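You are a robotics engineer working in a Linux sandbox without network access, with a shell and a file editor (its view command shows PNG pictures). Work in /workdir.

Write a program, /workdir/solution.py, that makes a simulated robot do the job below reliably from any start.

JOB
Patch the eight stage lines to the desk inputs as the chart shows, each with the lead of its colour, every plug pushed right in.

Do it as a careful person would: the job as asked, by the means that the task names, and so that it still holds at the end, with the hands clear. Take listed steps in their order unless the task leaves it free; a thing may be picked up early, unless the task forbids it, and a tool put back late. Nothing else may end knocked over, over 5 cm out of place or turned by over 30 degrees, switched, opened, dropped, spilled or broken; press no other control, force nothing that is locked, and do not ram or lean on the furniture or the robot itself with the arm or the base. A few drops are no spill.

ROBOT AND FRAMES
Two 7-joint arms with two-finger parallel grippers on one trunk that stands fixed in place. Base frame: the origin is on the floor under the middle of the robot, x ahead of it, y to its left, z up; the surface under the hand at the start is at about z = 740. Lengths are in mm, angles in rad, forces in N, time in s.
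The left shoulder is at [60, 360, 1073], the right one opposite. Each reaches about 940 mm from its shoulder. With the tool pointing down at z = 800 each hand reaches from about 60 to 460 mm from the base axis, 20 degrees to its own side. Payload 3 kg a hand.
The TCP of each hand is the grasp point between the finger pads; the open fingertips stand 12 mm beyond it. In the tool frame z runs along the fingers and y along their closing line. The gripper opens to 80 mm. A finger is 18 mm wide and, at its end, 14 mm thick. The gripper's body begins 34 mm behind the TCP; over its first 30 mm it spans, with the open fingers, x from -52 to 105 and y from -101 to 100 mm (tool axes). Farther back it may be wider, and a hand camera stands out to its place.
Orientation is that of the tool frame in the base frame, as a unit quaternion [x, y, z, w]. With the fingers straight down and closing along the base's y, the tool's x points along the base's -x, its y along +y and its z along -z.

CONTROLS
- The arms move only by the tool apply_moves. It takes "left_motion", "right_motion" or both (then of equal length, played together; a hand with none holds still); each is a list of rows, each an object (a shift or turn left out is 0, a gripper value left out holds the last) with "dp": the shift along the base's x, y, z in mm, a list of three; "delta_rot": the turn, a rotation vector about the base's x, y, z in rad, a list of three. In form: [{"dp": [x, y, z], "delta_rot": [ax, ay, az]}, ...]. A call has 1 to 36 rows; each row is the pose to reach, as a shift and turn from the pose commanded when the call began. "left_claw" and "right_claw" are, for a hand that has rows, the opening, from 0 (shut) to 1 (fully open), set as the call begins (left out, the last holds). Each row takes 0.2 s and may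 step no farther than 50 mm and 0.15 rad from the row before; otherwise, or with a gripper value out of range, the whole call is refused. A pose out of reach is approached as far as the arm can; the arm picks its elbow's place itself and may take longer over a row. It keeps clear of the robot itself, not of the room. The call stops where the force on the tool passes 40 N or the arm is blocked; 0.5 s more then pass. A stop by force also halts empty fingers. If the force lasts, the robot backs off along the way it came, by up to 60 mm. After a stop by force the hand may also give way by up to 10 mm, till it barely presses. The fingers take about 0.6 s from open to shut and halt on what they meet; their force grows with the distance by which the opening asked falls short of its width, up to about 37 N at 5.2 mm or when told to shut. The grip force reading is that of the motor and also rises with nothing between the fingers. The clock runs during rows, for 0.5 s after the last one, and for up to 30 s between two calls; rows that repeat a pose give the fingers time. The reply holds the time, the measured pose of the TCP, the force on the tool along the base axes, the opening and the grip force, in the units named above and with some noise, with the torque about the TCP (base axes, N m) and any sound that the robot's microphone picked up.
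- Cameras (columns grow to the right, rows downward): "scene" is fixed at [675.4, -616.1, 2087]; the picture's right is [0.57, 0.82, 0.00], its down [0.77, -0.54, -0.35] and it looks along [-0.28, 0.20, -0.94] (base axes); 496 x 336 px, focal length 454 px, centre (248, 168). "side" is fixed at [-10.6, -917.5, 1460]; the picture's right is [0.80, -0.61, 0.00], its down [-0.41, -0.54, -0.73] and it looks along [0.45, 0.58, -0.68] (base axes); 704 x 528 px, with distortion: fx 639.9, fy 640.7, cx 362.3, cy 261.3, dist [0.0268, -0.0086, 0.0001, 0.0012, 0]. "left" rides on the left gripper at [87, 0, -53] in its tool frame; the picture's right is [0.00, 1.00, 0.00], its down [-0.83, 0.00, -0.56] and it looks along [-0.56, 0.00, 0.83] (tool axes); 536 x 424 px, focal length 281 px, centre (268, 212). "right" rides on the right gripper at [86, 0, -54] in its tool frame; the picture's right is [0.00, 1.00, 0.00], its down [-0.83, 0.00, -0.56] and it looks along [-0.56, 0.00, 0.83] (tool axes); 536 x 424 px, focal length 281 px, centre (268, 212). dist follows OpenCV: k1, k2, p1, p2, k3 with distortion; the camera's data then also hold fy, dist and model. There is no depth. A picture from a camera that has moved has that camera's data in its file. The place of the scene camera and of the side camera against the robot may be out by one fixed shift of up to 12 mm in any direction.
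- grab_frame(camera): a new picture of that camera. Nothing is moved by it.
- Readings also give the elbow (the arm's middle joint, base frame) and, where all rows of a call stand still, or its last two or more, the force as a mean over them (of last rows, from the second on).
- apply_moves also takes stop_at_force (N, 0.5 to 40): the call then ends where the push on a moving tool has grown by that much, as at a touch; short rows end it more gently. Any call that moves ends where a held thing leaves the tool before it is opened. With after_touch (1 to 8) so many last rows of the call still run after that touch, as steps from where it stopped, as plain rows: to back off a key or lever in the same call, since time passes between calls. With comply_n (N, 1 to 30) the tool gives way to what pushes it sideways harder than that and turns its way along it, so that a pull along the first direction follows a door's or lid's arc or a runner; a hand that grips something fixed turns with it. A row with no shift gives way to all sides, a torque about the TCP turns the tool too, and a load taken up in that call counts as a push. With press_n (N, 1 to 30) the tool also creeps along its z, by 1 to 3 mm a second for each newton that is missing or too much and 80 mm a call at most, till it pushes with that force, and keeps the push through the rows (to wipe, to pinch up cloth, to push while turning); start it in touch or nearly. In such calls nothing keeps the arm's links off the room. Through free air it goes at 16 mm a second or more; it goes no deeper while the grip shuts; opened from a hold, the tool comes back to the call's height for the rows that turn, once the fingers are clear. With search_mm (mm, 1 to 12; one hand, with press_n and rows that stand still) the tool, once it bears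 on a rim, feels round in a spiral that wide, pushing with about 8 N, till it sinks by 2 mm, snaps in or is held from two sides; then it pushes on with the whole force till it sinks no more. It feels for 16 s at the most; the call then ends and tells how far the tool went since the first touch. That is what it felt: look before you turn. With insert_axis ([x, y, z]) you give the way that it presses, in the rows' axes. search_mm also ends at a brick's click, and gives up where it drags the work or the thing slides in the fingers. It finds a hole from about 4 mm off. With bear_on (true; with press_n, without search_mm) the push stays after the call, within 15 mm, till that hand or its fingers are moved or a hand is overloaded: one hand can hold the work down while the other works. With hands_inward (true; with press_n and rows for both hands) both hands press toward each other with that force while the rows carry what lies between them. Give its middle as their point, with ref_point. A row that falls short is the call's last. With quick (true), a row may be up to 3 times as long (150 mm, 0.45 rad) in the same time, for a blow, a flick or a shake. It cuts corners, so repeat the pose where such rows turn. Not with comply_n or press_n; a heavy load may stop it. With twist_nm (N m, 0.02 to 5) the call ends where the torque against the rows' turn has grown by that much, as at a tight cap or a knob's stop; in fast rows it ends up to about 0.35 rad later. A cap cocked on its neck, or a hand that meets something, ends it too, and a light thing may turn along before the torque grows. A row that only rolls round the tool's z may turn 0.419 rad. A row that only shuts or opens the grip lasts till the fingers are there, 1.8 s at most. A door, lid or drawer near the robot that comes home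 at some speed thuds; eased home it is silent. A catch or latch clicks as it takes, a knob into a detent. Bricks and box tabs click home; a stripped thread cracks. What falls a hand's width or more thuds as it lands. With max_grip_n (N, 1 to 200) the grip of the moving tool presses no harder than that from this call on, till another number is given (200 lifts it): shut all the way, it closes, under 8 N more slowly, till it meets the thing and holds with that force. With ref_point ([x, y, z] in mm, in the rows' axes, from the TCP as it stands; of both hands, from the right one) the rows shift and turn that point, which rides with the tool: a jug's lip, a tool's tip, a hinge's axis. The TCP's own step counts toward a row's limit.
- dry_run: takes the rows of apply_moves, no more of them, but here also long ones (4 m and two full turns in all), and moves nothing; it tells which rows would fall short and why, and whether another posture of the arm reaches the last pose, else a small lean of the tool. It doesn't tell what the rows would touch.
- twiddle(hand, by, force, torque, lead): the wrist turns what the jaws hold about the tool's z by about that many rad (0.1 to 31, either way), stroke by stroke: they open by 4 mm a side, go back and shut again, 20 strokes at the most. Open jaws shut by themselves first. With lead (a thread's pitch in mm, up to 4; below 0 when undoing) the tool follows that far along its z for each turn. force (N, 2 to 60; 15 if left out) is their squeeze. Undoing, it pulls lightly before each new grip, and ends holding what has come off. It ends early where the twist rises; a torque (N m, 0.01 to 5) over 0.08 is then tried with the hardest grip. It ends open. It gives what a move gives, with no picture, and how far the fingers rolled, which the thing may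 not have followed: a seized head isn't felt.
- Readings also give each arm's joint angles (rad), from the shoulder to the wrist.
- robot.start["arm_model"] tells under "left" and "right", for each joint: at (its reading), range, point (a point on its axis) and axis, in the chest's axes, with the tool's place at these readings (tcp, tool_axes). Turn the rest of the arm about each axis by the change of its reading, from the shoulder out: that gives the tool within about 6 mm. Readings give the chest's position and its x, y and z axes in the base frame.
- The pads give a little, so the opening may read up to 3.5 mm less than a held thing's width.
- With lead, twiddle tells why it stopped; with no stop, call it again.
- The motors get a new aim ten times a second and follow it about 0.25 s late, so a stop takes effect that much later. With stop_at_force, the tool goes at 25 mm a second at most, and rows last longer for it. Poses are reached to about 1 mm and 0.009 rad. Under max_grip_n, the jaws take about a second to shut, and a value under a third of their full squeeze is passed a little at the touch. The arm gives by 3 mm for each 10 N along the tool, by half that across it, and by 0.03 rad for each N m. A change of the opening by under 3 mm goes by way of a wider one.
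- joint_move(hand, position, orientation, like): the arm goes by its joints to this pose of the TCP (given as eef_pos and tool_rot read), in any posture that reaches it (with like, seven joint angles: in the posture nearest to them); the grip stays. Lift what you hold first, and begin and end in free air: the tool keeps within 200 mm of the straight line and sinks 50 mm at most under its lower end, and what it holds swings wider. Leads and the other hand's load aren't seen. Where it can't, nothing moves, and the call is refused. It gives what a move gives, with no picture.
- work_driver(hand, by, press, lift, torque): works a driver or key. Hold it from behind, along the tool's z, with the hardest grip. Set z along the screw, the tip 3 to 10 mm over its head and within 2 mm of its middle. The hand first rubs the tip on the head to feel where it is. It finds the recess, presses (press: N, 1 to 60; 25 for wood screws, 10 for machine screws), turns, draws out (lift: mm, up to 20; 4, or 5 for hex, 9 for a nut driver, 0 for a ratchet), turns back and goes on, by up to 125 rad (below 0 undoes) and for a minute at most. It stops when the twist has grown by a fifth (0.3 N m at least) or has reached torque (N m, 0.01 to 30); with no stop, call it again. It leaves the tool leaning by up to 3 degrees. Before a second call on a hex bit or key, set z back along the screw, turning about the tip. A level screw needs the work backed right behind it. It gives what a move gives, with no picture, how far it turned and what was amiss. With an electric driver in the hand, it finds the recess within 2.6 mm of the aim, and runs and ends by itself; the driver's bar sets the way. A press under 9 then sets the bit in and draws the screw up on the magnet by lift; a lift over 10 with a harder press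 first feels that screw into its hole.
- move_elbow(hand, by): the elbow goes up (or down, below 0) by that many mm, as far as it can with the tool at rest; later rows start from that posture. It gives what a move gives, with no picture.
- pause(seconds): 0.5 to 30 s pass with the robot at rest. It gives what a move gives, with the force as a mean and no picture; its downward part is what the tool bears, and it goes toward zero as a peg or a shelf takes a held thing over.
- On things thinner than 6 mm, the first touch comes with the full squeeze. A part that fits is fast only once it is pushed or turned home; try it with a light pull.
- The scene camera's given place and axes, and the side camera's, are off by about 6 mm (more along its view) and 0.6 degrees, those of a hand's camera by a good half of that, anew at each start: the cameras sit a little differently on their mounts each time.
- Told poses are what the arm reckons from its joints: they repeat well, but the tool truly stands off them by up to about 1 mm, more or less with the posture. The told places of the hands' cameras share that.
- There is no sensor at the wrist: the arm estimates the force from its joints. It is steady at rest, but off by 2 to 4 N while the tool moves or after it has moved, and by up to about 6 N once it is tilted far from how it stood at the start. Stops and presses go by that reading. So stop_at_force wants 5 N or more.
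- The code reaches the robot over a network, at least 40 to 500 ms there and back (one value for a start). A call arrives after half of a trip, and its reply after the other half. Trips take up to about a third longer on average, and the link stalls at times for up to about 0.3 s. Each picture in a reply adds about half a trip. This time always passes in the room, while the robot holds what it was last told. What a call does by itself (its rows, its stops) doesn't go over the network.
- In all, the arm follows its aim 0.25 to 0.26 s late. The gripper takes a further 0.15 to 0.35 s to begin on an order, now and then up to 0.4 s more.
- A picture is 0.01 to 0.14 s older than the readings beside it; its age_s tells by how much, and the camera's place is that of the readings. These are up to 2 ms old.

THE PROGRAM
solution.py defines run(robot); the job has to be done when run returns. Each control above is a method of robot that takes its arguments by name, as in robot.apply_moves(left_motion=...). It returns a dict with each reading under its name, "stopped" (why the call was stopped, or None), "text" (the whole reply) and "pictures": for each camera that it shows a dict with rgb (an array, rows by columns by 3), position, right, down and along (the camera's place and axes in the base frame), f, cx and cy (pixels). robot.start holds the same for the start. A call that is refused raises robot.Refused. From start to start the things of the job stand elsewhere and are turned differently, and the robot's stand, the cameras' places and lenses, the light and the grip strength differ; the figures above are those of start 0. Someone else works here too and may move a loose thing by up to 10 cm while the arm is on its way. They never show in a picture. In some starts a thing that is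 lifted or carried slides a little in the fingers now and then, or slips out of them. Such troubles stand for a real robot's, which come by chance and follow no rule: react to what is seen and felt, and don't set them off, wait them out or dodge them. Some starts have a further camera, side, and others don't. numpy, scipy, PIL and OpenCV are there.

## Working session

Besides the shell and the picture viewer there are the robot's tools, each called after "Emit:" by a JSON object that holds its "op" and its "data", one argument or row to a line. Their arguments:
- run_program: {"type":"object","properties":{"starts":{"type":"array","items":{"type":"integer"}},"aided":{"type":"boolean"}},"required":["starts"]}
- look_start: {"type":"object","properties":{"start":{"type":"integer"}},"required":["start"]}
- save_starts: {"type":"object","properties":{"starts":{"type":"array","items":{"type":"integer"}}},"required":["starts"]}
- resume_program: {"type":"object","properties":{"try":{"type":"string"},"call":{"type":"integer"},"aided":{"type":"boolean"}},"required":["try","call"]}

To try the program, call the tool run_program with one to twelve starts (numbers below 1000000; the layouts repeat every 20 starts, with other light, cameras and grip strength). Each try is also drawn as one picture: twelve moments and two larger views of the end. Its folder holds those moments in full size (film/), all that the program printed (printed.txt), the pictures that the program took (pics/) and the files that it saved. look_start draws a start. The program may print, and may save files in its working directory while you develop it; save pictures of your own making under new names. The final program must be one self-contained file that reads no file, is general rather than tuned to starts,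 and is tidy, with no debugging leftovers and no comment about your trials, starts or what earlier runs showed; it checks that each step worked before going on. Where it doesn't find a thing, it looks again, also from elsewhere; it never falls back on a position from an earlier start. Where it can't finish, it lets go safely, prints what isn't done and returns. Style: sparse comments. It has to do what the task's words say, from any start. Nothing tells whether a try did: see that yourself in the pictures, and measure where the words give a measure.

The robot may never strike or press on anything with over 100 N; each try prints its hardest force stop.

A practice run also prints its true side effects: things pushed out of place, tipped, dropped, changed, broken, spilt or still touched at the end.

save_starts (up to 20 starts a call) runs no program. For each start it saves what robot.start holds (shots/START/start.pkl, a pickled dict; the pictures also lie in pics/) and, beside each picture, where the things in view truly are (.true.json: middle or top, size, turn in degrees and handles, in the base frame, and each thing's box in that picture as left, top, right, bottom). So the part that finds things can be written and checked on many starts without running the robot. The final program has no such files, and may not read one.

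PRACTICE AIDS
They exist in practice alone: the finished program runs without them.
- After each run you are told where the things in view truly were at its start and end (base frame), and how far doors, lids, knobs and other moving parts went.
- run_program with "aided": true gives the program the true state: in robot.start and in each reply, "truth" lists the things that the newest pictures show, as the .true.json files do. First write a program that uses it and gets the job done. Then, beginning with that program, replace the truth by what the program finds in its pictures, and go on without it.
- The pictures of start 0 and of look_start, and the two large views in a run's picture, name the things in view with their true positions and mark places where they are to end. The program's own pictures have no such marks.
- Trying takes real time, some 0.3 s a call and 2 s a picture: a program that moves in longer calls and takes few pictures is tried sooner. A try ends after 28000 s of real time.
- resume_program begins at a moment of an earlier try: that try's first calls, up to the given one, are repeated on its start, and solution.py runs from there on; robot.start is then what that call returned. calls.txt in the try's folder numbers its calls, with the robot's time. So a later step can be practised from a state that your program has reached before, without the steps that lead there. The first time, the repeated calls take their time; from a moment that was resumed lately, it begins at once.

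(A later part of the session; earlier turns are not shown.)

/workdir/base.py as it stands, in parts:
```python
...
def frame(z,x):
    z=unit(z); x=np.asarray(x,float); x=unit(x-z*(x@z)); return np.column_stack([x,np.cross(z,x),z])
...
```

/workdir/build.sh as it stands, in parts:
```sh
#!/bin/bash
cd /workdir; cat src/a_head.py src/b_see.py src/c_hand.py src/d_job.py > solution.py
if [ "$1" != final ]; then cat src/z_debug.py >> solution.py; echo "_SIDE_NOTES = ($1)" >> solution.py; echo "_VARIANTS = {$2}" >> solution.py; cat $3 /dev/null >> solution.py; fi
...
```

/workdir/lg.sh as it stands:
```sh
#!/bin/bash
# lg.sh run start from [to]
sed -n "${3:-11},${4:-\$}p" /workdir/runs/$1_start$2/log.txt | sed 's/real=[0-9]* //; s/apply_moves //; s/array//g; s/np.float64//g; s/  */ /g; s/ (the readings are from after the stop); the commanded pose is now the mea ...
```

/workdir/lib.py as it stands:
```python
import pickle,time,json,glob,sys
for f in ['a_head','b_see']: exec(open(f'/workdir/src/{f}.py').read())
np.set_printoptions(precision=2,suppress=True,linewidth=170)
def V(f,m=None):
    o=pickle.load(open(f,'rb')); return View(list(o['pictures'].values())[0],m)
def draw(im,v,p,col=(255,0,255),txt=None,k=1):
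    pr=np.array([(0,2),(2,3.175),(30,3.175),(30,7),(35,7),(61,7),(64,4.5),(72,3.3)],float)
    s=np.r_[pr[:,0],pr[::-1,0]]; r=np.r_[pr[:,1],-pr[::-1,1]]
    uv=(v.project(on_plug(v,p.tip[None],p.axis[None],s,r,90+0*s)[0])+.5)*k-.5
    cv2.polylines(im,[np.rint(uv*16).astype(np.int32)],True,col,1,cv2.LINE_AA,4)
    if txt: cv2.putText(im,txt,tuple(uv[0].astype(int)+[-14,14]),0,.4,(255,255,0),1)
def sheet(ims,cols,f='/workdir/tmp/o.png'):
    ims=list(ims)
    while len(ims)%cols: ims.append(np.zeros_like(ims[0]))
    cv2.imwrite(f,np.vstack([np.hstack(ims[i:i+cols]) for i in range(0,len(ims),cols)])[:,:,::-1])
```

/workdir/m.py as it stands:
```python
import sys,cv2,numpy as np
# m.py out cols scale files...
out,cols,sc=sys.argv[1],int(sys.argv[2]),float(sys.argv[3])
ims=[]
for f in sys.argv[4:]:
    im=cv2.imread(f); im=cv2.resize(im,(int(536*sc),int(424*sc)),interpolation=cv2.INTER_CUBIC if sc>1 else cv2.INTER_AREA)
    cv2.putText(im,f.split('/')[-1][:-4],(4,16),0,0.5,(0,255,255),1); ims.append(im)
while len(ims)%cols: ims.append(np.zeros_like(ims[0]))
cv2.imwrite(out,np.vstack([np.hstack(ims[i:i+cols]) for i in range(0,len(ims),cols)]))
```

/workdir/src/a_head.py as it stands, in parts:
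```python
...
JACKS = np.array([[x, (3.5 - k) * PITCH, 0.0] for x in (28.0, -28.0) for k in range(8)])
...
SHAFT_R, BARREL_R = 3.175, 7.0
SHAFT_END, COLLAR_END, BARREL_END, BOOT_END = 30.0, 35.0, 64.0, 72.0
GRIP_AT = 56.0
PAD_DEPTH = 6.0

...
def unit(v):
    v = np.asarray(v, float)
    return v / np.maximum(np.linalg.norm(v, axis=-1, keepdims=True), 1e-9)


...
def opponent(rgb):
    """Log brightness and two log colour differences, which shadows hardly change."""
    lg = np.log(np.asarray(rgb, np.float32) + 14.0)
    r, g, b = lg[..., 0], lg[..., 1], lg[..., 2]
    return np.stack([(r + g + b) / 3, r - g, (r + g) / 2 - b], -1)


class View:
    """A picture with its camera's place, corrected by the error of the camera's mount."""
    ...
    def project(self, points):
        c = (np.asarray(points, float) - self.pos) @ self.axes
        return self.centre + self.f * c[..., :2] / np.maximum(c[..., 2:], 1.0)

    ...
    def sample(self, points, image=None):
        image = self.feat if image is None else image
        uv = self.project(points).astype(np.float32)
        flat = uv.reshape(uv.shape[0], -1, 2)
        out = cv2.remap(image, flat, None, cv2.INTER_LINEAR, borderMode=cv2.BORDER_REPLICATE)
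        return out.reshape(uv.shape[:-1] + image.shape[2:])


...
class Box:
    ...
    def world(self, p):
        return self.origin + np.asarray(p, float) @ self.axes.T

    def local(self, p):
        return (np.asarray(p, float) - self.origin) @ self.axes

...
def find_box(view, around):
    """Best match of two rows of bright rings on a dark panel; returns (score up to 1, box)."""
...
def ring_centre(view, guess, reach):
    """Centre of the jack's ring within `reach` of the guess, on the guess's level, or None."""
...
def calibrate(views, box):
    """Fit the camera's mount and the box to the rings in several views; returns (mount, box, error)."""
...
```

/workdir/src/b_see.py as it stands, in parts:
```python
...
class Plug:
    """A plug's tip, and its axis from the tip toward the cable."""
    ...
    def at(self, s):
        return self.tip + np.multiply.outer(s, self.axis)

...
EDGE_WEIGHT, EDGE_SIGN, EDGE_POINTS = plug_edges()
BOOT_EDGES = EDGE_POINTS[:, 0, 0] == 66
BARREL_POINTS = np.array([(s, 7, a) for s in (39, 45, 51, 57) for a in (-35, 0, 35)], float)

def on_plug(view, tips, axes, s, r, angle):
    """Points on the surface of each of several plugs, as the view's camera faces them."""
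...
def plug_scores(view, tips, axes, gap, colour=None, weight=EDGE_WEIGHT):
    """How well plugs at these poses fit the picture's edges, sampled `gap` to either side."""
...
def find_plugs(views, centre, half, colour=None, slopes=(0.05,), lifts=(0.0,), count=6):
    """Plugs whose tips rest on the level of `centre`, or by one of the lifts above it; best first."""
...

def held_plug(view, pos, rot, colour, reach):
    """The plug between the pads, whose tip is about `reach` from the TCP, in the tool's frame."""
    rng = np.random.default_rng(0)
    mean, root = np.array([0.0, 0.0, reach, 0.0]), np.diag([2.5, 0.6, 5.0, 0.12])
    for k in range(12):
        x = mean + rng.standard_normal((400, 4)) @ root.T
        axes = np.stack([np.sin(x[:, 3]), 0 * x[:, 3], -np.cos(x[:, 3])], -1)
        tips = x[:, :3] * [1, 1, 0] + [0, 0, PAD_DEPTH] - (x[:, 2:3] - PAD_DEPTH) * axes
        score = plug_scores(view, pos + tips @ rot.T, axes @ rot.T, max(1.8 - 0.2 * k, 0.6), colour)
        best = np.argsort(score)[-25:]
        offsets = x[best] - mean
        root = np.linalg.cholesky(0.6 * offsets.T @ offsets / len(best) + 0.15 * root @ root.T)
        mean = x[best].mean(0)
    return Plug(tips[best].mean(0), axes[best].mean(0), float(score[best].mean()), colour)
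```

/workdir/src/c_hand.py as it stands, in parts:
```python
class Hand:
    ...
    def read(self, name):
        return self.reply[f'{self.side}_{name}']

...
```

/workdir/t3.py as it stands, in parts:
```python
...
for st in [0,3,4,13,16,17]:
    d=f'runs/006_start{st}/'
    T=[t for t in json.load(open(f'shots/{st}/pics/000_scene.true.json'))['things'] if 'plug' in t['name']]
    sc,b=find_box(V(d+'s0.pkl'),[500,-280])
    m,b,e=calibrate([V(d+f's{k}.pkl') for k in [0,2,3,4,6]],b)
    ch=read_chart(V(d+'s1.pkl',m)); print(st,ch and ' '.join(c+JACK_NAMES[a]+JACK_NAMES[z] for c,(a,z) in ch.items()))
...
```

```bash
cd /workdir && ./lg.sh 010 0 1 | grep '#'; python3 m.py tmp/o.png 3 1 runs/010_start0/n0*.jpg
```

```text
 #2 t=92.6 rows=8 p=[-118.4 99.2 61.2] F=[-1.7, 0.4, 1.2] w=13.4 q=[0.1, -0.2, 0.4, 2.9, -0.1, 0.5, -0.9]
 #4 t=95.2 rows=6 p=[-123.6 78.5 66.7] F=[-1.1, -0.7, 1.1] w=13.4 q=[0.0, -0.2, 0.5, 2.8, -0.0, 0.7, -0.3]
 #6 t=97.8 rows=7 p=[-121.6 58. 33.7] F=[-1.8, -1.1, 1.3] w=13.4 q=[-0.1, 0.0, 0.4, 2.7, 0.2, 0.8, 0.2]
 #8 t=100.4 rows=4 p=[-96.9 57.5 42.1] F=[-1.2, 0.3, 0.9] w=13.3 q=[-0.1, -0.0, 0.4, 2.8, 0.2, 0.6, 0.2]
 #10 t=102.7 rows=5 p=[-78.7 58.1 46.3] F=[-1.1, 1.6, -0.5] w=13.3 q=[-0.1, -0.1, 0.4, 3.0, 0.0, 0.2, 0.3]
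 #12 t=104.6 rows=1 p=[-78.8 57.9 46.1] F=[-0.3, 0.7, -0.5] w=12.8 q=[-0.1, -0.1, 0.4, 3.0, 0.0, 0.2, 0.3]
 #14 t=106.5 rows=3 p=[-85. 57.4 130.1] F=[-0.4, 1.4, -0.5] w=12.8 q=[0.0, -0.4, 0.3, 2.9, 0.2, 0.6, 0.2]
 #16 t=110.1 rows=12 p=[ 28.1 -50.4 129.5] F=[-1.1, 0.1, -1.4] w=12.8 q=[0.1, -0.1, -0.1, 2.6, -0.0, 0.6, -1.6]
```

View /workdir/tmp/o.png

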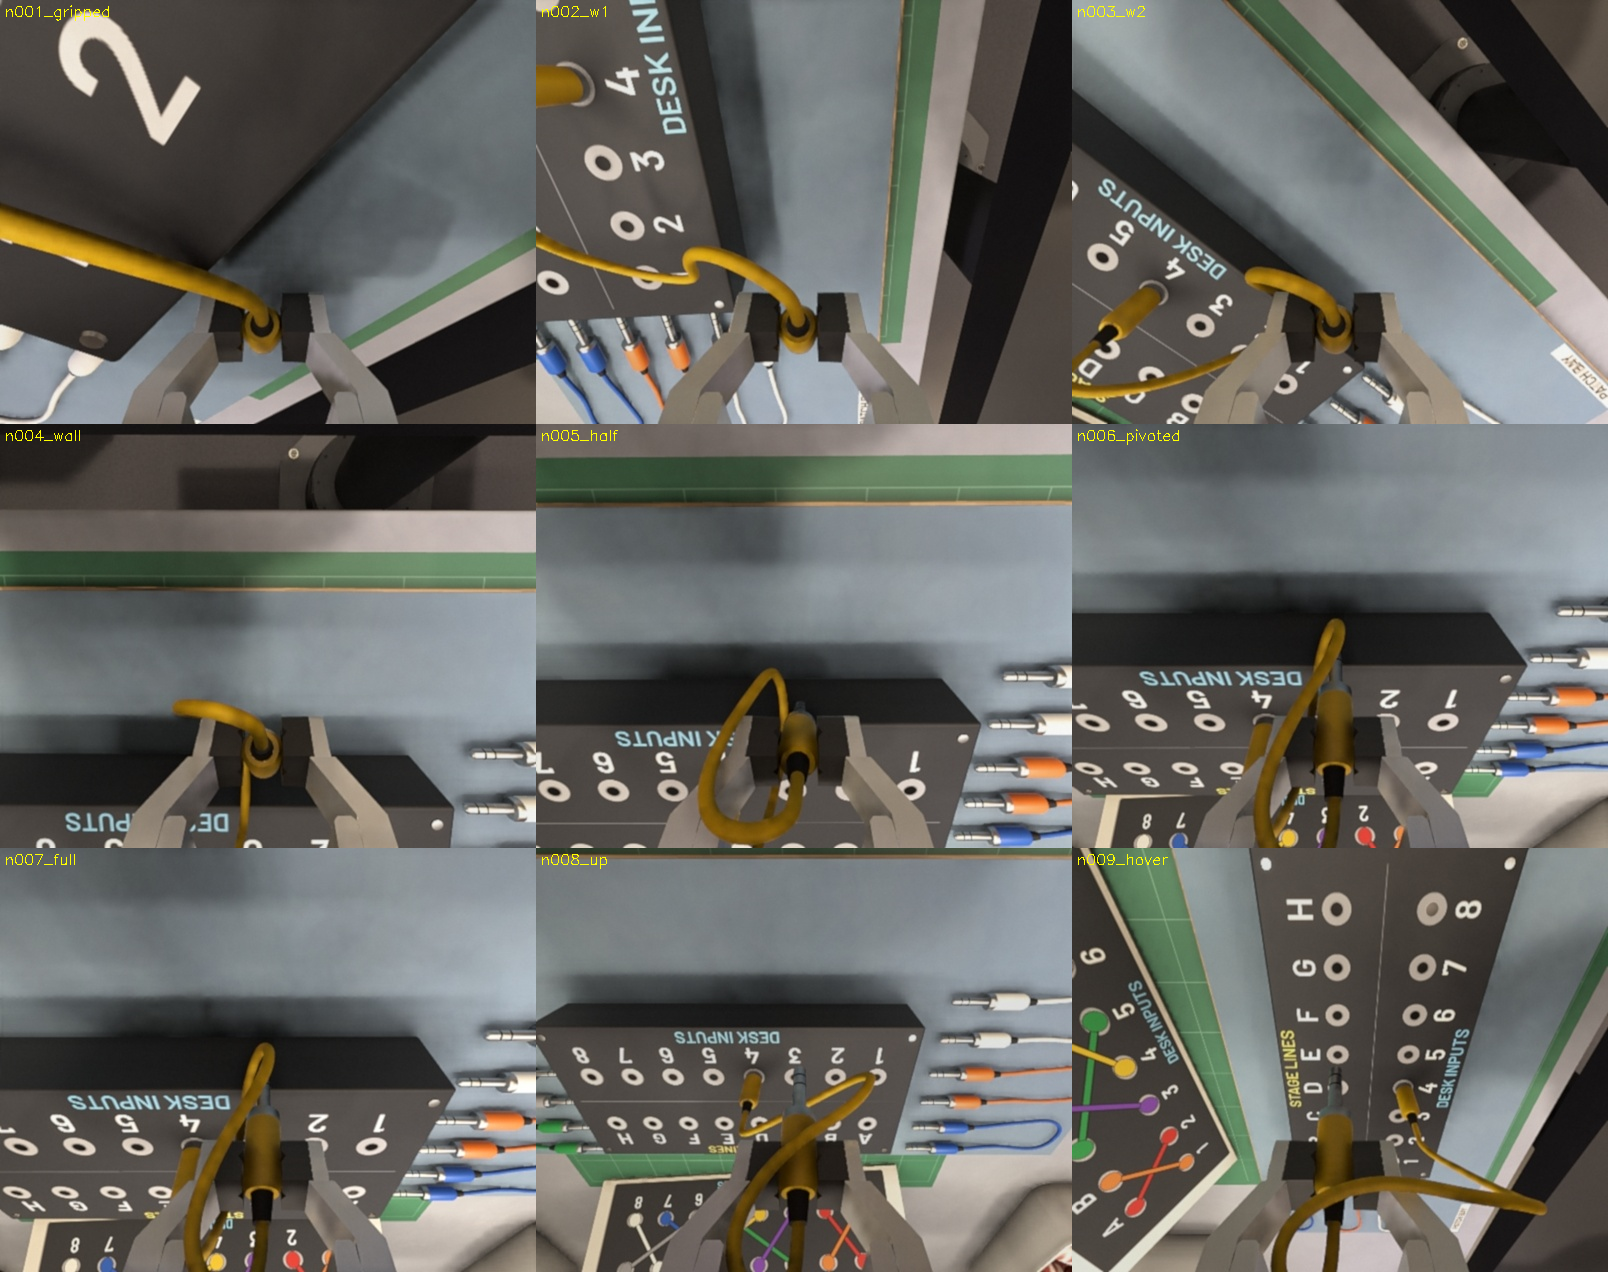

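```bash
cd /workdir && cat > t5.py <<'EOF'
exec(open('lib.py').read())
fs=sorted(glob.glob('runs/00[89]_start*/n*_held.pkl')+glob.glob('runs/00[89]_start*/n*_over.pkl'))+['runs/010_start0/n007_full.pkl','runs/010_start0/n008_up.pkl','runs/010_start0/n009_hover.pkl']
ims=[]
for f in fs:
    o=pickle.load(open(f,'rb')); v=V(f,o['mount']); pos,rot=o['pose']
    c=v.project(pos+rot@[0,0,20]); x0,y0=int(c[0])-35,int(c[1])-95
    im=v.rgb[y0:y0+180,x0:x0+70].astype(float); im=np.clip(255*(im/255)**0.6*1.1,0,255).astype(np.uint8)
    im=cv2.resize(im,None,fx=2.5,fy=2.5,interpolation=cv2.INTER_CUBIC)
    cv2.putText(im,f[7:-4].replace('_start','s').replace('/n0',' '),(2,12),0,.45,(255,255,0),1)
    ims.append(im)
print(len(ims)); sheet(ims,9)
EOF
python3 t5.py
```

```text
26
```

View /workdir/tmp/o.png

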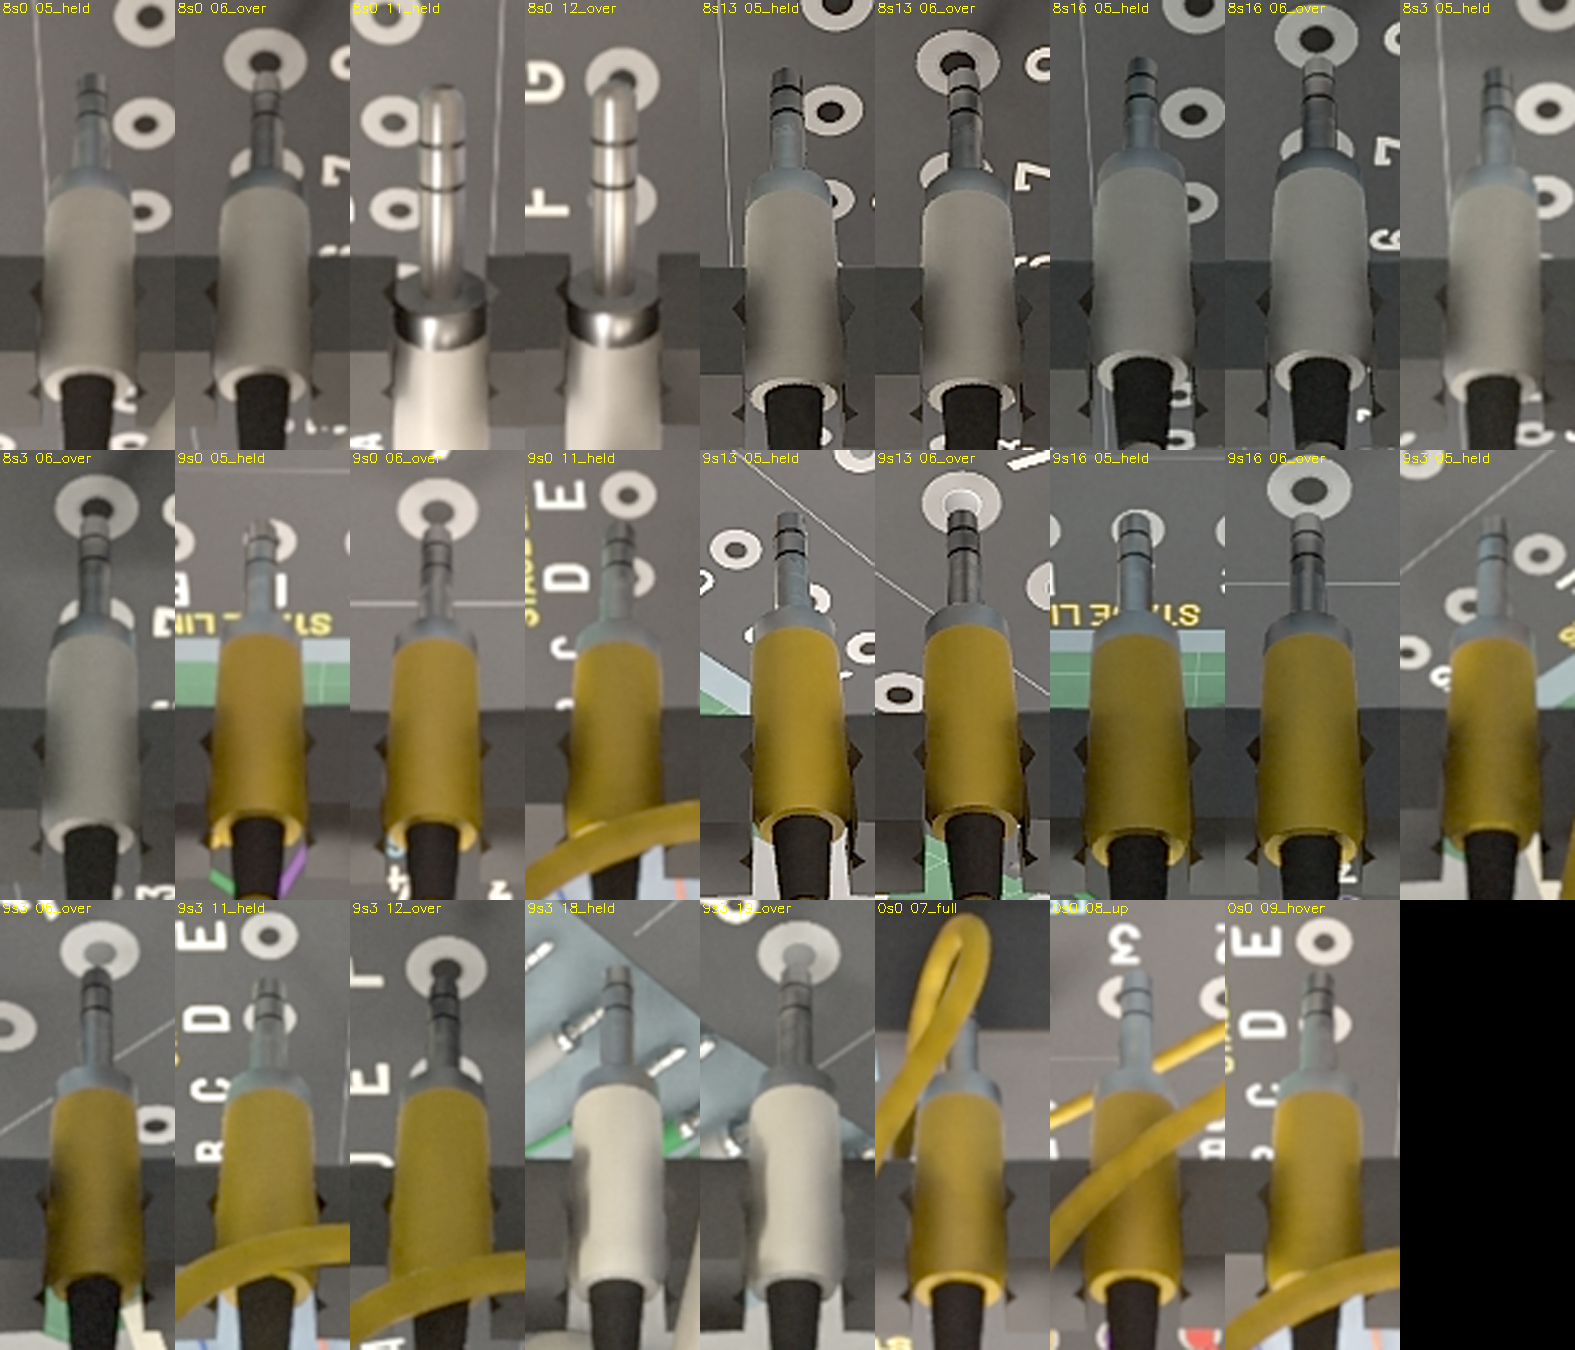

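```bash
cd /workdir && cat > t6.py <<'EOF'
exec(open('lib.py').read())
ims=[]
for st in [0,13,16]:
    d=f'runs/006_start{st}/'
    sc,b=find_box(V(d+'s0.pkl'),[500,-280])
    m,b,e=calibrate([V(d+f's{k}.pkl') for k in [0,2,3,4,6]],b)
    for f in ('s8','s9'):
        v=V(d+f+'.pkl',m)
        c=v.pos+v.axes[:,2]*(749-v.pos[2])/v.axes[2,2]
        ps=find_plugs([v],c,120,count=12)
        ps=sorted([p for p in ps if p.score>.55],key=lambda p:np.linalg.norm(p.middle-v.pos))[:2]
        for p in ps:
            p.tip=p.tip.copy()
            S,A=np.meshgrid(np.arange(-5,80,0.0625),np.arange(-9,9,0.0625*2))
            side=unit(np.cross(p.axis,p.at(40.)-v.pos)); face=np.cross(p.axis,side)
            r=np.where(S<30,3.175,np.where(S<64,7,4))
            pts=p.at(S)+A[...,None]*side+np.sqrt(np.maximum(r*r-A*A,0))[...,None]*face*1
            im=v.sample(pts,v.rgb)
            for s in range(0,80,5): cv2.line(im,(int((s+5)*16),0),(int((s+5)*16),12),(255,255,0),1); cv2.putText(im,str(s),(int((s+5)*16)+2,22),0,.4,(255,255,0),1)
            ims.append(im)
            print(st,f,b.local(p.tip),p.axis,np.linalg.norm(p.middle-v.pos),np.degrees(np.arccos(unit(p.middle-v.pos)@p.axis)))
sheet(ims[:8],1)
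EOF
python3 t6.py
```

```text
0 s8 [-117.73  185.29  -39.67] [ 0.    1.   -0.01] 148.29570171314194 129.24110313582895
0 s8 [-155.9   185.09  -40.05] [ 0.    1.   -0.01] 153.3651491222788 127.84315037469685
0 s9 [-39.79 184.69 -39.78] [-0.    1.   -0.01] 149.02253699253572 128.71340534749757
0 s9 [  0.12 184.77 -39.67] [-0.    1.   -0.01] 153.59557005774215 127.70971952167181
13 s8 [-118.29  184.77  -38.7 ] [ 0.01  1.   -0.02] 146.16262621216242 129.69250488523585
13 s8 [-157.36  184.96  -42.27] [0.03 1.   0.05] 149.66648731982502 133.14591318073187
13 s9 [-39.83 185.21 -39.12] [ 0.    1.   -0.01] 145.91379666688383 130.36365236653327
13 s9 [-77.47 184.95 -39.49] [ 0.    1.   -0.01] 150.480671750334 128.94972894042664
16 s8 [-118.22  185.41  -38.75] [ 0.01  1.   -0.02] 142.8477919696595 129.03373356394167
16 s8 [-156.82  186.65  -41.33] [0.02 1.   0.04] 145.6281251029796 131.30352157154636
16 s9 [-40.45 185.34 -39.31] [ 0.01  1.   -0.01] 142.78047614697428 129.57301912382525
16 s9 [-78.07 185.38 -39.36] [ 0.    1.   -0.01] 147.29702182431888 127.98353463005975
```

View /workdir/tmp/o.png

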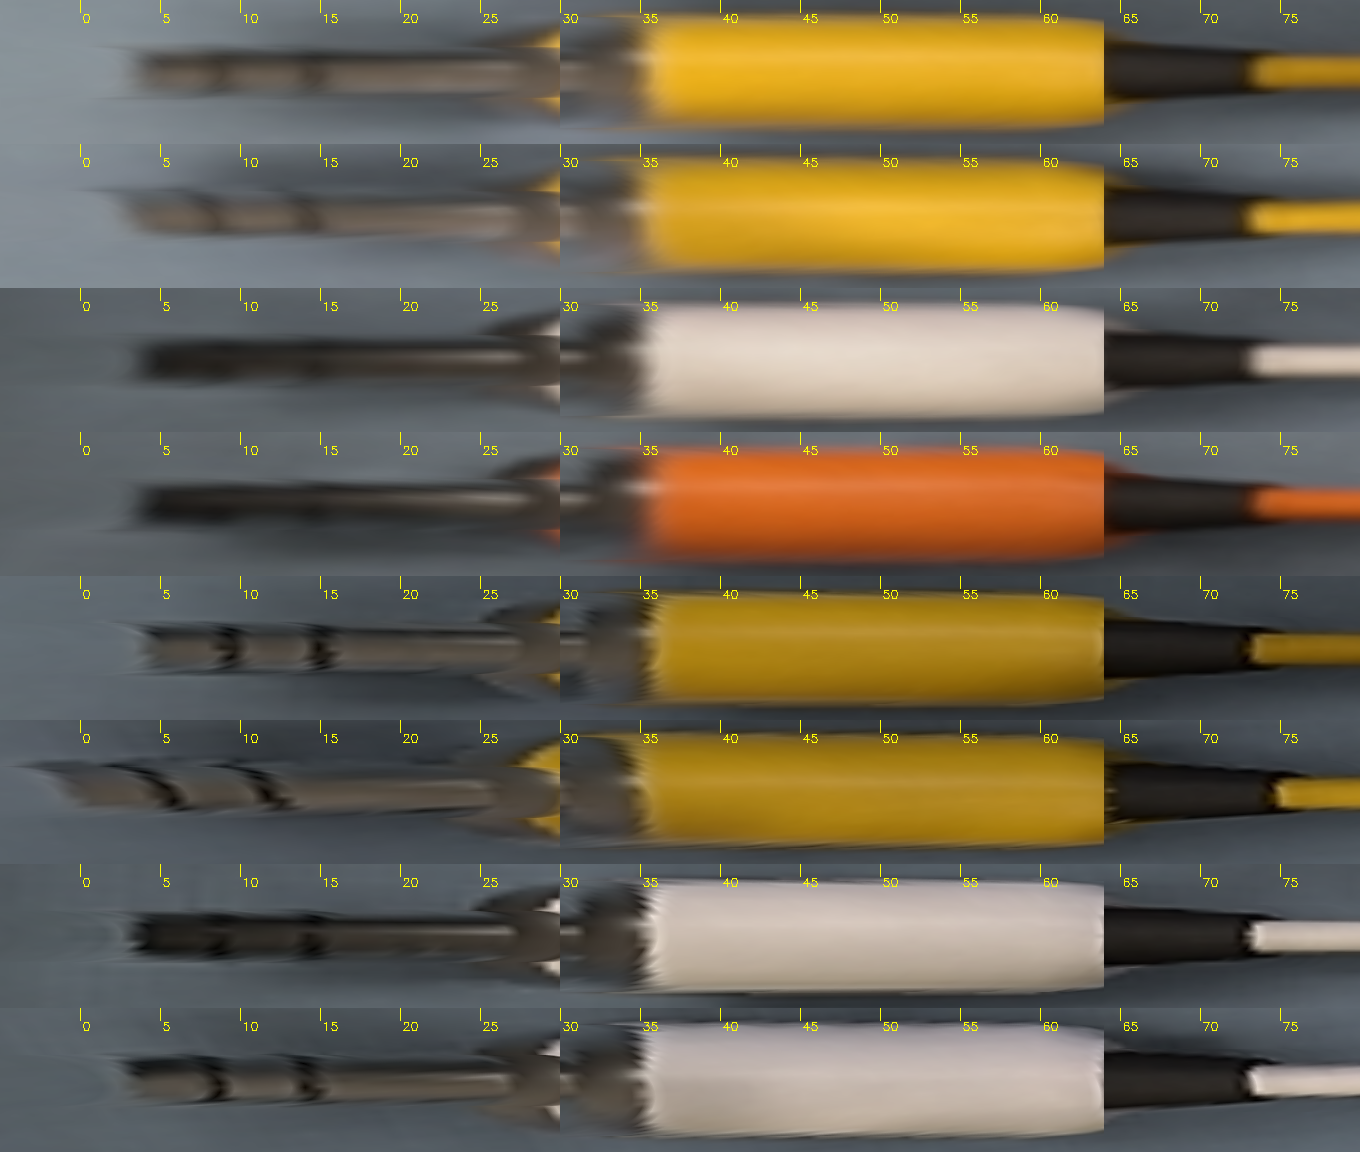

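```bash
cd /workdir && cat > held_data.py <<'EOF'
HD=[('008_start0',5,58.0),('008_start3',5,59.3),('008_start16',5,59.9),('008_start13',5,59.6),('009_start0',5,58.4),('009_start3',5,57.5),('009_start3',11,56.2),('009_start3',18,58.3),('009_start16',5,57.8),('009_start13',5,None),('009_start0',11,None)]
EOF
cat > t7.py <<'EOF'
exec(open('lib.py').read()); exec(open('held_data.py').read())
from scipy.ndimage import gaussian_filter1d as gf
ims=[]
for d,n,z in HD:
  for k in (n,n+1):
    f=glob.glob(f'runs/{d}/n{k:03d}_*.pkl')[0]
    o=pickle.load(open(f,'rb')); v=V(f,o['mount']); pos,rot=o['pose']
    raw=opponent(v.rgb); zz=z or 59
    a=np.radians(-3.5); ax=np.array([np.sin(a),0,-np.cos(a)]); tip=np.array([0,0,6.])-(zz-6)*ax
    T,A=(pos+rot@tip)[None],(rot@ax)[None]
    def prof(s,r,angs):
        S,R,G=np.broadcast_arrays(np.array(s)[...,None],np.array(r,float)[...,None],np.array(angs,float))
        return v.sample(on_plug(v,T,A,S,R,G),raw)[0].mean(1)
    s=np.arange(4,22,.1); p=prof(s,3.175,[-25,-12,0,12,25])[:,0]; q=gf(p,5)-gf(p,18)
    r1=s[np.argmin(np.where(s<12,q,9))]; r2=s[np.argmin(np.where(s>12,q,9))]
    def edge(t,p,sg=0):
        g=gf(p,4,axis=0,order=1); g=np.linalg.norm(g*[1,1.3,1.3],axis=1) if not sg else g[:,0]*sg
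        return t[np.argmax(g)]
    s=np.arange(32,39,.05); b0=edge(s,prof(s,7,[-30,-15,0,15,30]))
    s=np.arange(60,69,.05); b1=edge(s,prof(s,4.5,[-30,-15,0,15,30]),-1)
    s=np.arange(68,77,.05); b2=edge(s,prof(s,2.2,[-15,0,15]),1)
    r=np.arange(5.5,8.5,.03); w=[]
    for s0 in (39,50):
      for sd in(-90,90):
        P=np.mean([prof(ss+0*r,r,[sd]) for ss in np.linspace(s0-2.5,s0+2.5,7)],0); w.append(edge(r,P))
    r=np.arange(2.5,5.5,.03)
    for sd in(-90,90):
        P=np.mean([prof(ss+0*r,r,[sd]) for ss in np.linspace(67,70,5)],0); w.append(edge(r,P,1))
    w=np.array(w).reshape(-1,2)
    print(d,k,z,np.array([r1,r2,b0,b1,b2]),'r',w.mean(1),'y',(w[:,1]-w[:,0])/2)
EOF
python3 t7.py
```

```text
008_start0 5 58.0 [ 6.4  12.3  33.65 62.8  71.3 ] r [7.17 6.73 2.83] y [-0.08 -0.12 -0.03]
008_start0 6 58.0 [12.   12.3  33.65 62.85 71.4 ] r [7.23 6.78 2.96] y [-0.02 -0.02 -0.01]
008_start3 5 59.3 [ 7.7  13.7  34.9  63.45 72.  ] r [7.15 6.7  3.16] y [0.84 0.84 0.51]
008_start3 6 59.3 [ 7.3  13.3  34.45 63.2  71.7 ] r [7.12 6.75 2.95] y [0.36 0.35 0.18]
008_start16 5 59.9 [11.8 12.1 32.5 61.4 70.3] r [7.47 6.99 3.11] y [0.2  0.29 0.34]
008_start16 6 59.9 [11.6  12.1  32.4  61.25 70.15] r [7.27 7.   3.23] y [0.66 0.63 0.52]
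008_start13 5 59.6 [ 8.9  14.8  36.15 64.15 72.75] r [6.97 6.52 3.29] y [ 0.09 -0.03 -0.07]
008_start13 6 59.6 [ 9.1  15.1  36.4  64.35 73.  ] r [6.99 6.55 3.32] y [0.32 0.18 0.13]
009_start0 5 58.4 [ 6.1  12.2  33.9  62.25 71.05] r [6.72 7.05 3.19] y [-0.86 -0.86 -0.54]
009_start0 6 58.4 [ 6.8  12.8  34.65 63.1  71.75] r [6.64 6.85 3.05] y [-0.57 -0.42 -0.37]
009_start3 5 57.5 [11.2  12.1  33.75 62.2  70.7 ] r [6.57 6.72 2.92] y [0.41 0.44 0.24]
009_start3 6 57.5 [11.3  12.1  33.9  61.55 70.95] r [6.6  6.97 3.11] y [0.8  0.66 0.46]
009_start3 11 56.2 [12.   12.1  32.65 60.9  69.45] r [6.69 7.41 3.01] y [0.5  0.5  0.33]
009_start3 12 56.2 [12.   12.2  33.   65.1  69.65] r [6.67 7.33 2.96] y [0.42 0.33 0.25]
009_start3 18 58.3 [12.   12.1  33.9  63.25 71.55] r [7.33 6.51 3.08] y [0.45 0.74 0.37]
009_start3 19 58.3 [11.7  12.1  33.75 63.3  71.85] r [7.23 6.63 3.2 ] y [0.68 0.98 0.58]
009_start16 5 57.8 [ 6.2  12.2  33.85 61.45 71.2 ] r [6.94 6.9  3.19] y [-0.6  -0.53 -0.45]
009_start16 6 57.8 [ 6.4 12.3 33.8 62.3 71.4] r [6.87 6.94 3.31] y [-1.01 -0.9  -0.69]
009_start13 5 None [12.   12.1  33.2  61.1  70.15] r [6.91 6.88 4.88] y [ 0.84  1.02 -0.46]
009_start13 6 None [11.8  12.1  33.2  60.25 70.05] r [6.85 6.69 4.49] y [ 0.48  0.92 -0.4 ]
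009_start0 11 None [ 6.6  12.9  35.9  68.55 72.95] r [6.52 6.55 3.02] y [0.27 0.21 0.28]
009_start0 12 None [ 7.1  13.6  36.25 68.4  73.05] r [6.48 6.54 3.11] y [0.68 0.53 0.43]
```

```bash
cd /workdir && python3 - <<'EOF'
s=open('src/b_see.py').read()
s=s[:s.index('def held_plug')]
s+='''def held_plug(view, colour):
    """The upright plug between the pads, from a view whose place is given in the tool's frame."""
    rng = np.random.default_rng(0)
    usual, scatter = np.array([1.0, 0.0, GRIP_AT + 3.0, -0.05]), np.array([1.8, 0.5, 6.0, 0.05])
    s, angle = np.broadcast_arrays(np.add.outer(SHAFT_RINGS, [-1.3, 0, 1.3])[..., None], [-30.0, -10, 10, 30])
    mean, root = usual, np.diag(scatter)
    for k in range(12):
        x = mean + rng.standard_normal((500, 4)) @ root.T
        axes = np.stack([np.sin(x[:, 3]), 0 * x[:, 3], -np.cos(x[:, 3])], -1)
        tips = x[:, :3] * [1, 1, 0] + [0, 0, PAD_DEPTH] - (x[:, 2:3] - PAD_DEPTH) * axes
        light = view.sample(on_plug(view, tips, axes, s, SHAFT_R, angle))[..., 0].mean(-1)
        rings = np.maximum(np.minimum(light[..., 0], light[..., 2]) - light[..., 1], 0)
        score = plug_scores(view, tips, axes, max(1.6 - 0.2 * k, 0.5), colour, HELD_WEIGHT)
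        score += 0.1 * (rings / (rings + 0.1)).sum(1) - 0.012 * (((x - usual) / scatter) ** 2).sum(1)
        best = np.argsort(score)[-40:]
        offsets = x[best] - mean
        root = np.linalg.cholesky(0.6 * offsets.T @ offsets / len(best) + 0.15 * root @ root.T)
        mean = x[best].mean(0)
    return Plug(tips[best].mean(0), axes[best].mean(0), float(score[best].mean()), colour)
'''
s=s.replace("BARREL_POINTS = ","HELD_WEIGHT = EDGE_WEIGHT * np.select([EDGE_POINTS[:, 0, 0] == s for s in (0.3, SHAFT_END, COLLAR_END)], [0, 0, 2], 1)\nBARREL_POINTS = ",1)
open('src/b_see.py','w').write(s)
s=open('src/a_head.py').read()
s=s.replace("GRIP_AT = 56.0\n","SHAFT_RINGS = (7.8, 13.8)\nGRIP_AT = 56.0\n")
open('src/a_head.py','w').write(s)
EOF
cat >> lib.py <<'EOF'
def toolview(f):
    o=pickle.load(open(f,'rb')); st=int(f.split('start')[1].split('/')[0]); p=dict(o['pictures']['right'])
    try: s=pickle.load(open(f'/workdir/shots/{st}/start.pkl','rb')); q=s['pictures']['right']
    except FileNotFoundError: return View(p,o['mount']),o
    R=Rotation.from_quat(s['right_tool_rot']).as_matrix()
    p['position']=(np.array(q['position'])-s['right_eef_pos'])@R
    for k in('right','down','along'): p[k]=np.array(q[k])@R
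    return View(p,o['mount']),o
EOF
cat > t8.py <<'EOF'
exec(open('lib.py').read()); exec(open('held_data.py').read())
ims=[]
for d,n,z in HD+[('008_start0',11,None),('010_start0',7,None)]:
  for k in (n,n+1):
    f=glob.glob(f'runs/{d}/n{k:03d}_*.pkl')[0]
    v,o=toolview(f); t=time.time()
    p=held_plug(v,'white' if d<'009' or n==18 else 'yellow')
    print(d,k,z,p.tip,round(np.degrees(p.axis[0]),1),'xpad',round(p.at(p.tip[2]-6)[0],1),round(p.score,2),round(time.time()-t,2))
EOF
python3 t8.py
```

```text
008_start0 5 58.0 [ 3.9  -0.16 57.56] -3.4 xpad 0.8 0.46 0.09
008_start0 6 58.0 [ 2.69 -0.89 58.92] -3.6 xpad -0.6 0.53 0.1
008_start3 5 59.3 [ 4.06  1.38 59.74] -4.4 xpad -0.0 0.48 0.09
008_start3 6 59.3 [ 3.71  1.33 59.51] -3.7 xpad 0.3 0.53 0.09
008_start16 5 59.9 [ 3.44 -0.95 60.32] -2.2 xpad 1.4 0.66 0.09
008_start16 6 59.9 [ 3.16 -0.97 60.17] -1.8 xpad 1.5 0.7 0.09
008_start13 5 59.6 [ 3.62  0.4  59.39] -3.8 xpad 0.1 0.65 0.1
008_start13 6 59.6 [ 3.3   0.42 59.38] -3.4 xpad 0.2 0.66 0.09
009_start0 5 58.4 [ 2.01 -0.72 61.31] -4.6 xpad -2.5 0.64 0.09
009_start0 6 58.4 [ 3.3  -0.34 59.29] -3.9 xpad -0.4 0.65 0.09
009_start3 5 57.5 [ 3.14  0.65 59.92] -5.1 xpad -1.6 0.39 0.09
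009_start3 6 57.5 [ 1.75  1.08 61.87] -5.3 xpad -3.4 0.53 0.08
009_start3 11 56.2 [ 1.13  1.14 61.65] -3.7 xpad -2.5 0.6 0.08
009_start3 12 56.2 [ 2.14  1.03 59.82] -2.0 xpad 0.3 0.67 0.09
009_start3 18 58.3 [ 4.73  1.08 58.14] -4.6 xpad 0.6 0.59 0.09
009_start3 19 58.3 [ 4.83  1.1  58.  ] -4.6 xpad 0.7 0.57 0.09
009_start16 5 57.8 [ 2.69 -1.05 59.43] -3.5 xpad -0.6 0.73 0.09
009_start16 6 57.8 [ 2.37 -1.12 59.71] -3.6 xpad -1.0 0.73 0.09
009_start13 5 None [ 2.17  0.77 62.32] -2.7 xpad -0.5 0.76 0.09
009_start13 6 None [ 2.3   0.6  62.04] -2.3 xpad 0.1 0.78 0.09
009_start0 11 None [ 4.37 -0.84 58.18] -4.8 xpad 0.0 0.35 0.09
009_start0 12 None [ 4.36 -0.79 58.24] -4.9 xpad -0.1 0.34 0.1
008_start0 11 None [ 2.3   0.04 70.91] -0.5 xpad 1.8 0.12 0.1
008_start0 12 None [ 1.78 -0.63 69.72] -0.7 xpad 1.0 0.21 0.1
010_start0 7 None [ 4.13 -0.17 58.75] -5.4 xpad -0.9 0.47 0.09
010_start0 8 None [ 4.17 -0.13 58.66] -5.1 xpad -0.6 0.53 0.09
```

```bash
cd /workdir && sed -i 's/np.array(\[1.0, 0.0, GRIP_AT + 3.0, -0.05\]), np.array(\[1.8, 0.5, 6.0, 0.05\])/np.array([0.8, 0.0, GRIP_AT + 3.0, -0.06]), np.array([1.0, 1.0, 6.0, 0.05])/; s/mean, root = usual, np.diag(scatter)/mean, root = usual, np.diag(scatter * [1.8, 1, 1, 1.2])/; s/- 0.012 \* (((x - usual)/- 0.015 * (((x - usual)/' src/b_see.py && cat > t8.py <<'EOF'
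exec(open('lib.py').read()); exec(open('held_data.py').read())
ims=[]
for d,n,z in HD+[('008_start0',11,None),('010_start0',7,None)]:
  for k in (n,n+1):
    f=glob.glob(f'runs/{d}/n{k:03d}_*.pkl')[0]
    v,o=toolview(f); t=time.time()
    p=held_plug(v,'white' if d<'009' or n==18 else 'yellow')
    w=V(f,o['mount']); b=Box(*o['box']); pos,rot=o['pose']; J=b.world(JACKS); j=J[np.argmin(np.linalg.norm(J-pos,axis=1))]
    c=ring_centre(w,j,3.)
    print(d,k,z,p.tip,round(np.degrees(p.axis[0]),1),'xpad',round(p.at(p.tip[2]-6)[0],1),round(p.score,2),'ring',None if c is None else (c-j)@rot, 'miss',None if c is None else (pos+rot@p.tip-c)@rot)
EOF
python3 t8.py
```

```text
008_start0 5 58.0 [ 3.79 -0.17 57.67] -3.5 xpad 0.6 0.46 ring [-0.21 -0.09 -0.  ] miss [  4.64 -14.   -32.36]
008_start0 6 58.0 [ 2.92 -1.08 58.51] -3.1 xpad 0.1 0.55 ring [ 0.12 -0.05 -0.01] miss [-0.24 -0.61 -6.83]
008_start3 5 59.3 [ 4.08  1.5  59.6 ] -4.0 xpad 0.3 0.54 ring [0.17 0.64 0.  ] miss [  3.12 -12.83 -30.98]
008_start3 6 59.3 [ 3.81  1.4  59.35] -3.5 xpad 0.6 0.59 ring [-0.    0.06 -0.  ] miss [ 1.98  0.45 -6.47]
008_start16 5 59.9 [ 3.29 -1.01 60.58] -2.4 xpad 1.0 0.69 ring [ 0.05 -0.13  0.  ] miss [  3.71 -15.09 -29.55]
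008_start16 6 59.9 [ 3.02 -1.05 60.45] -2.1 xpad 1.0 0.73 ring [-0.1   0.11  0.01] miss [-1.73 -1.35 -7.51]
008_start13 5 59.6 [ 3.71  0.41 59.22] -3.5 xpad 0.4 0.66 ring [ 0.34 -0.43  0.  ] miss [  3.4  -12.7  -30.99]
008_start13 6 59.6 [ 3.38  0.43 59.23] -3.2 xpad 0.4 0.67 ring [ 0.05 -0.53 -0.  ] miss [ 3.12  0.94 -5.72]
009_start0 5 58.4 [ 3.14 -1.33 59.54] -3.5 xpad -0.1 0.62 ring [-0.01  0.09 -0.  ] miss [  2.39  -2.1  -70.69]
009_start0 6 58.4 [ 3.54 -0.29 58.87] -3.5 xpad 0.3 0.64 ring [ 0.22  0.12 -0.01] miss [ 2.12  0.37 -9.66]
009_start3 5 57.5 [ 4.48  1.4  58.11] -4.5 xpad 0.4 0.42 ring [0.03 0.02 0.  ] miss [  4.6    1.81 -71.75]
009_start3 6 57.5 [ 2.54  1.02 60.4 ] -3.5 xpad -0.8 0.48 ring [ 0.09  0.32 -0.01] miss [  2.77  -0.14 -11.2 ]
009_start3 11 56.2 [ 1.07  1.28 61.05] -1.7 xpad -0.5 0.6 ring [-0.42 -0.17 -0.  ] miss [  0.89   1.58 -68.21]
009_start3 12 56.2 [ 2.28  1.22 59.66] -1.9 xpad 0.5 0.7 ring [-0.7  -0.19  0.01] miss [ 4.83  0.48 -8.87]
009_start3 18 58.3 [ 4.78  1.24 58.06] -4.5 xpad 0.7 0.63 ring [-0.15  0.3  -0.  ] miss [  4.48   0.32 -71.3 ]
009_start3 19 58.3 [ 4.74  1.12 58.13] -4.6 xpad 0.5 0.61 ring [-0.12  0.52  0.01] miss [ 1.67  0.07 -7.96]
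009_start16 5 57.8 [ 3.22 -1.12 58.73] -3.2 xpad 0.3 0.77 ring [ 0.05  0.21 -0.  ] miss [  2.4   -2.27 -71.77]
009_start16 6 57.8 [ 2.71 -1.29 59.32] -3.3 xpad -0.4 0.75 ring [ 0.36  0.12 -0.03] miss [-1.87 -0.63 -7.53]
009_start13 5 None [ 2.34  0.84 62.17] -2.6 xpad -0.2 0.77 ring [-0.16 -0.32 -0.  ] miss [  1.97   1.39 -67.63]
009_start13 6 None [ 2.48  0.65 61.79] -2.2 xpad 0.4 0.79 ring [-0.33 -0.09  0.  ] miss [ 3.68  0.34 -8.23]
009_start0 11 None [ 4.53 -0.92 57.93] -4.5 xpad 0.4 0.38 ring [-0.    0.18 -0.  ] miss [  5.22  -2.37 -71.59]
009_start0 12 None [ 4.75 -1.23 57.69] -4.6 xpad 0.6 0.37 ring [ 0.05 -0.09  0.  ] miss [  5.39  -2.41 -71.83]
008_start0 11 None [ 4.53  1.06 72.92] -3.1 xpad 1.0 0.1 ring [-0.15  0.12  0.  ] miss [  5.3   14.91 -17.71]
008_start0 12 None [ 2.18 -0.81 69.42] -1.4 xpad 0.6 0.21 ring [-0.04 -0.2  -0.01] miss [14.11 -1.77 -8.62]
010_start0 7 None [ 4.39 -0.12 58.22] -4.8 xpad 0.0 0.46 ring None miss None
010_start0 8 None [ 4.49 -0.09 58.16] -4.7 xpad 0.2 0.53 ring None miss None
```

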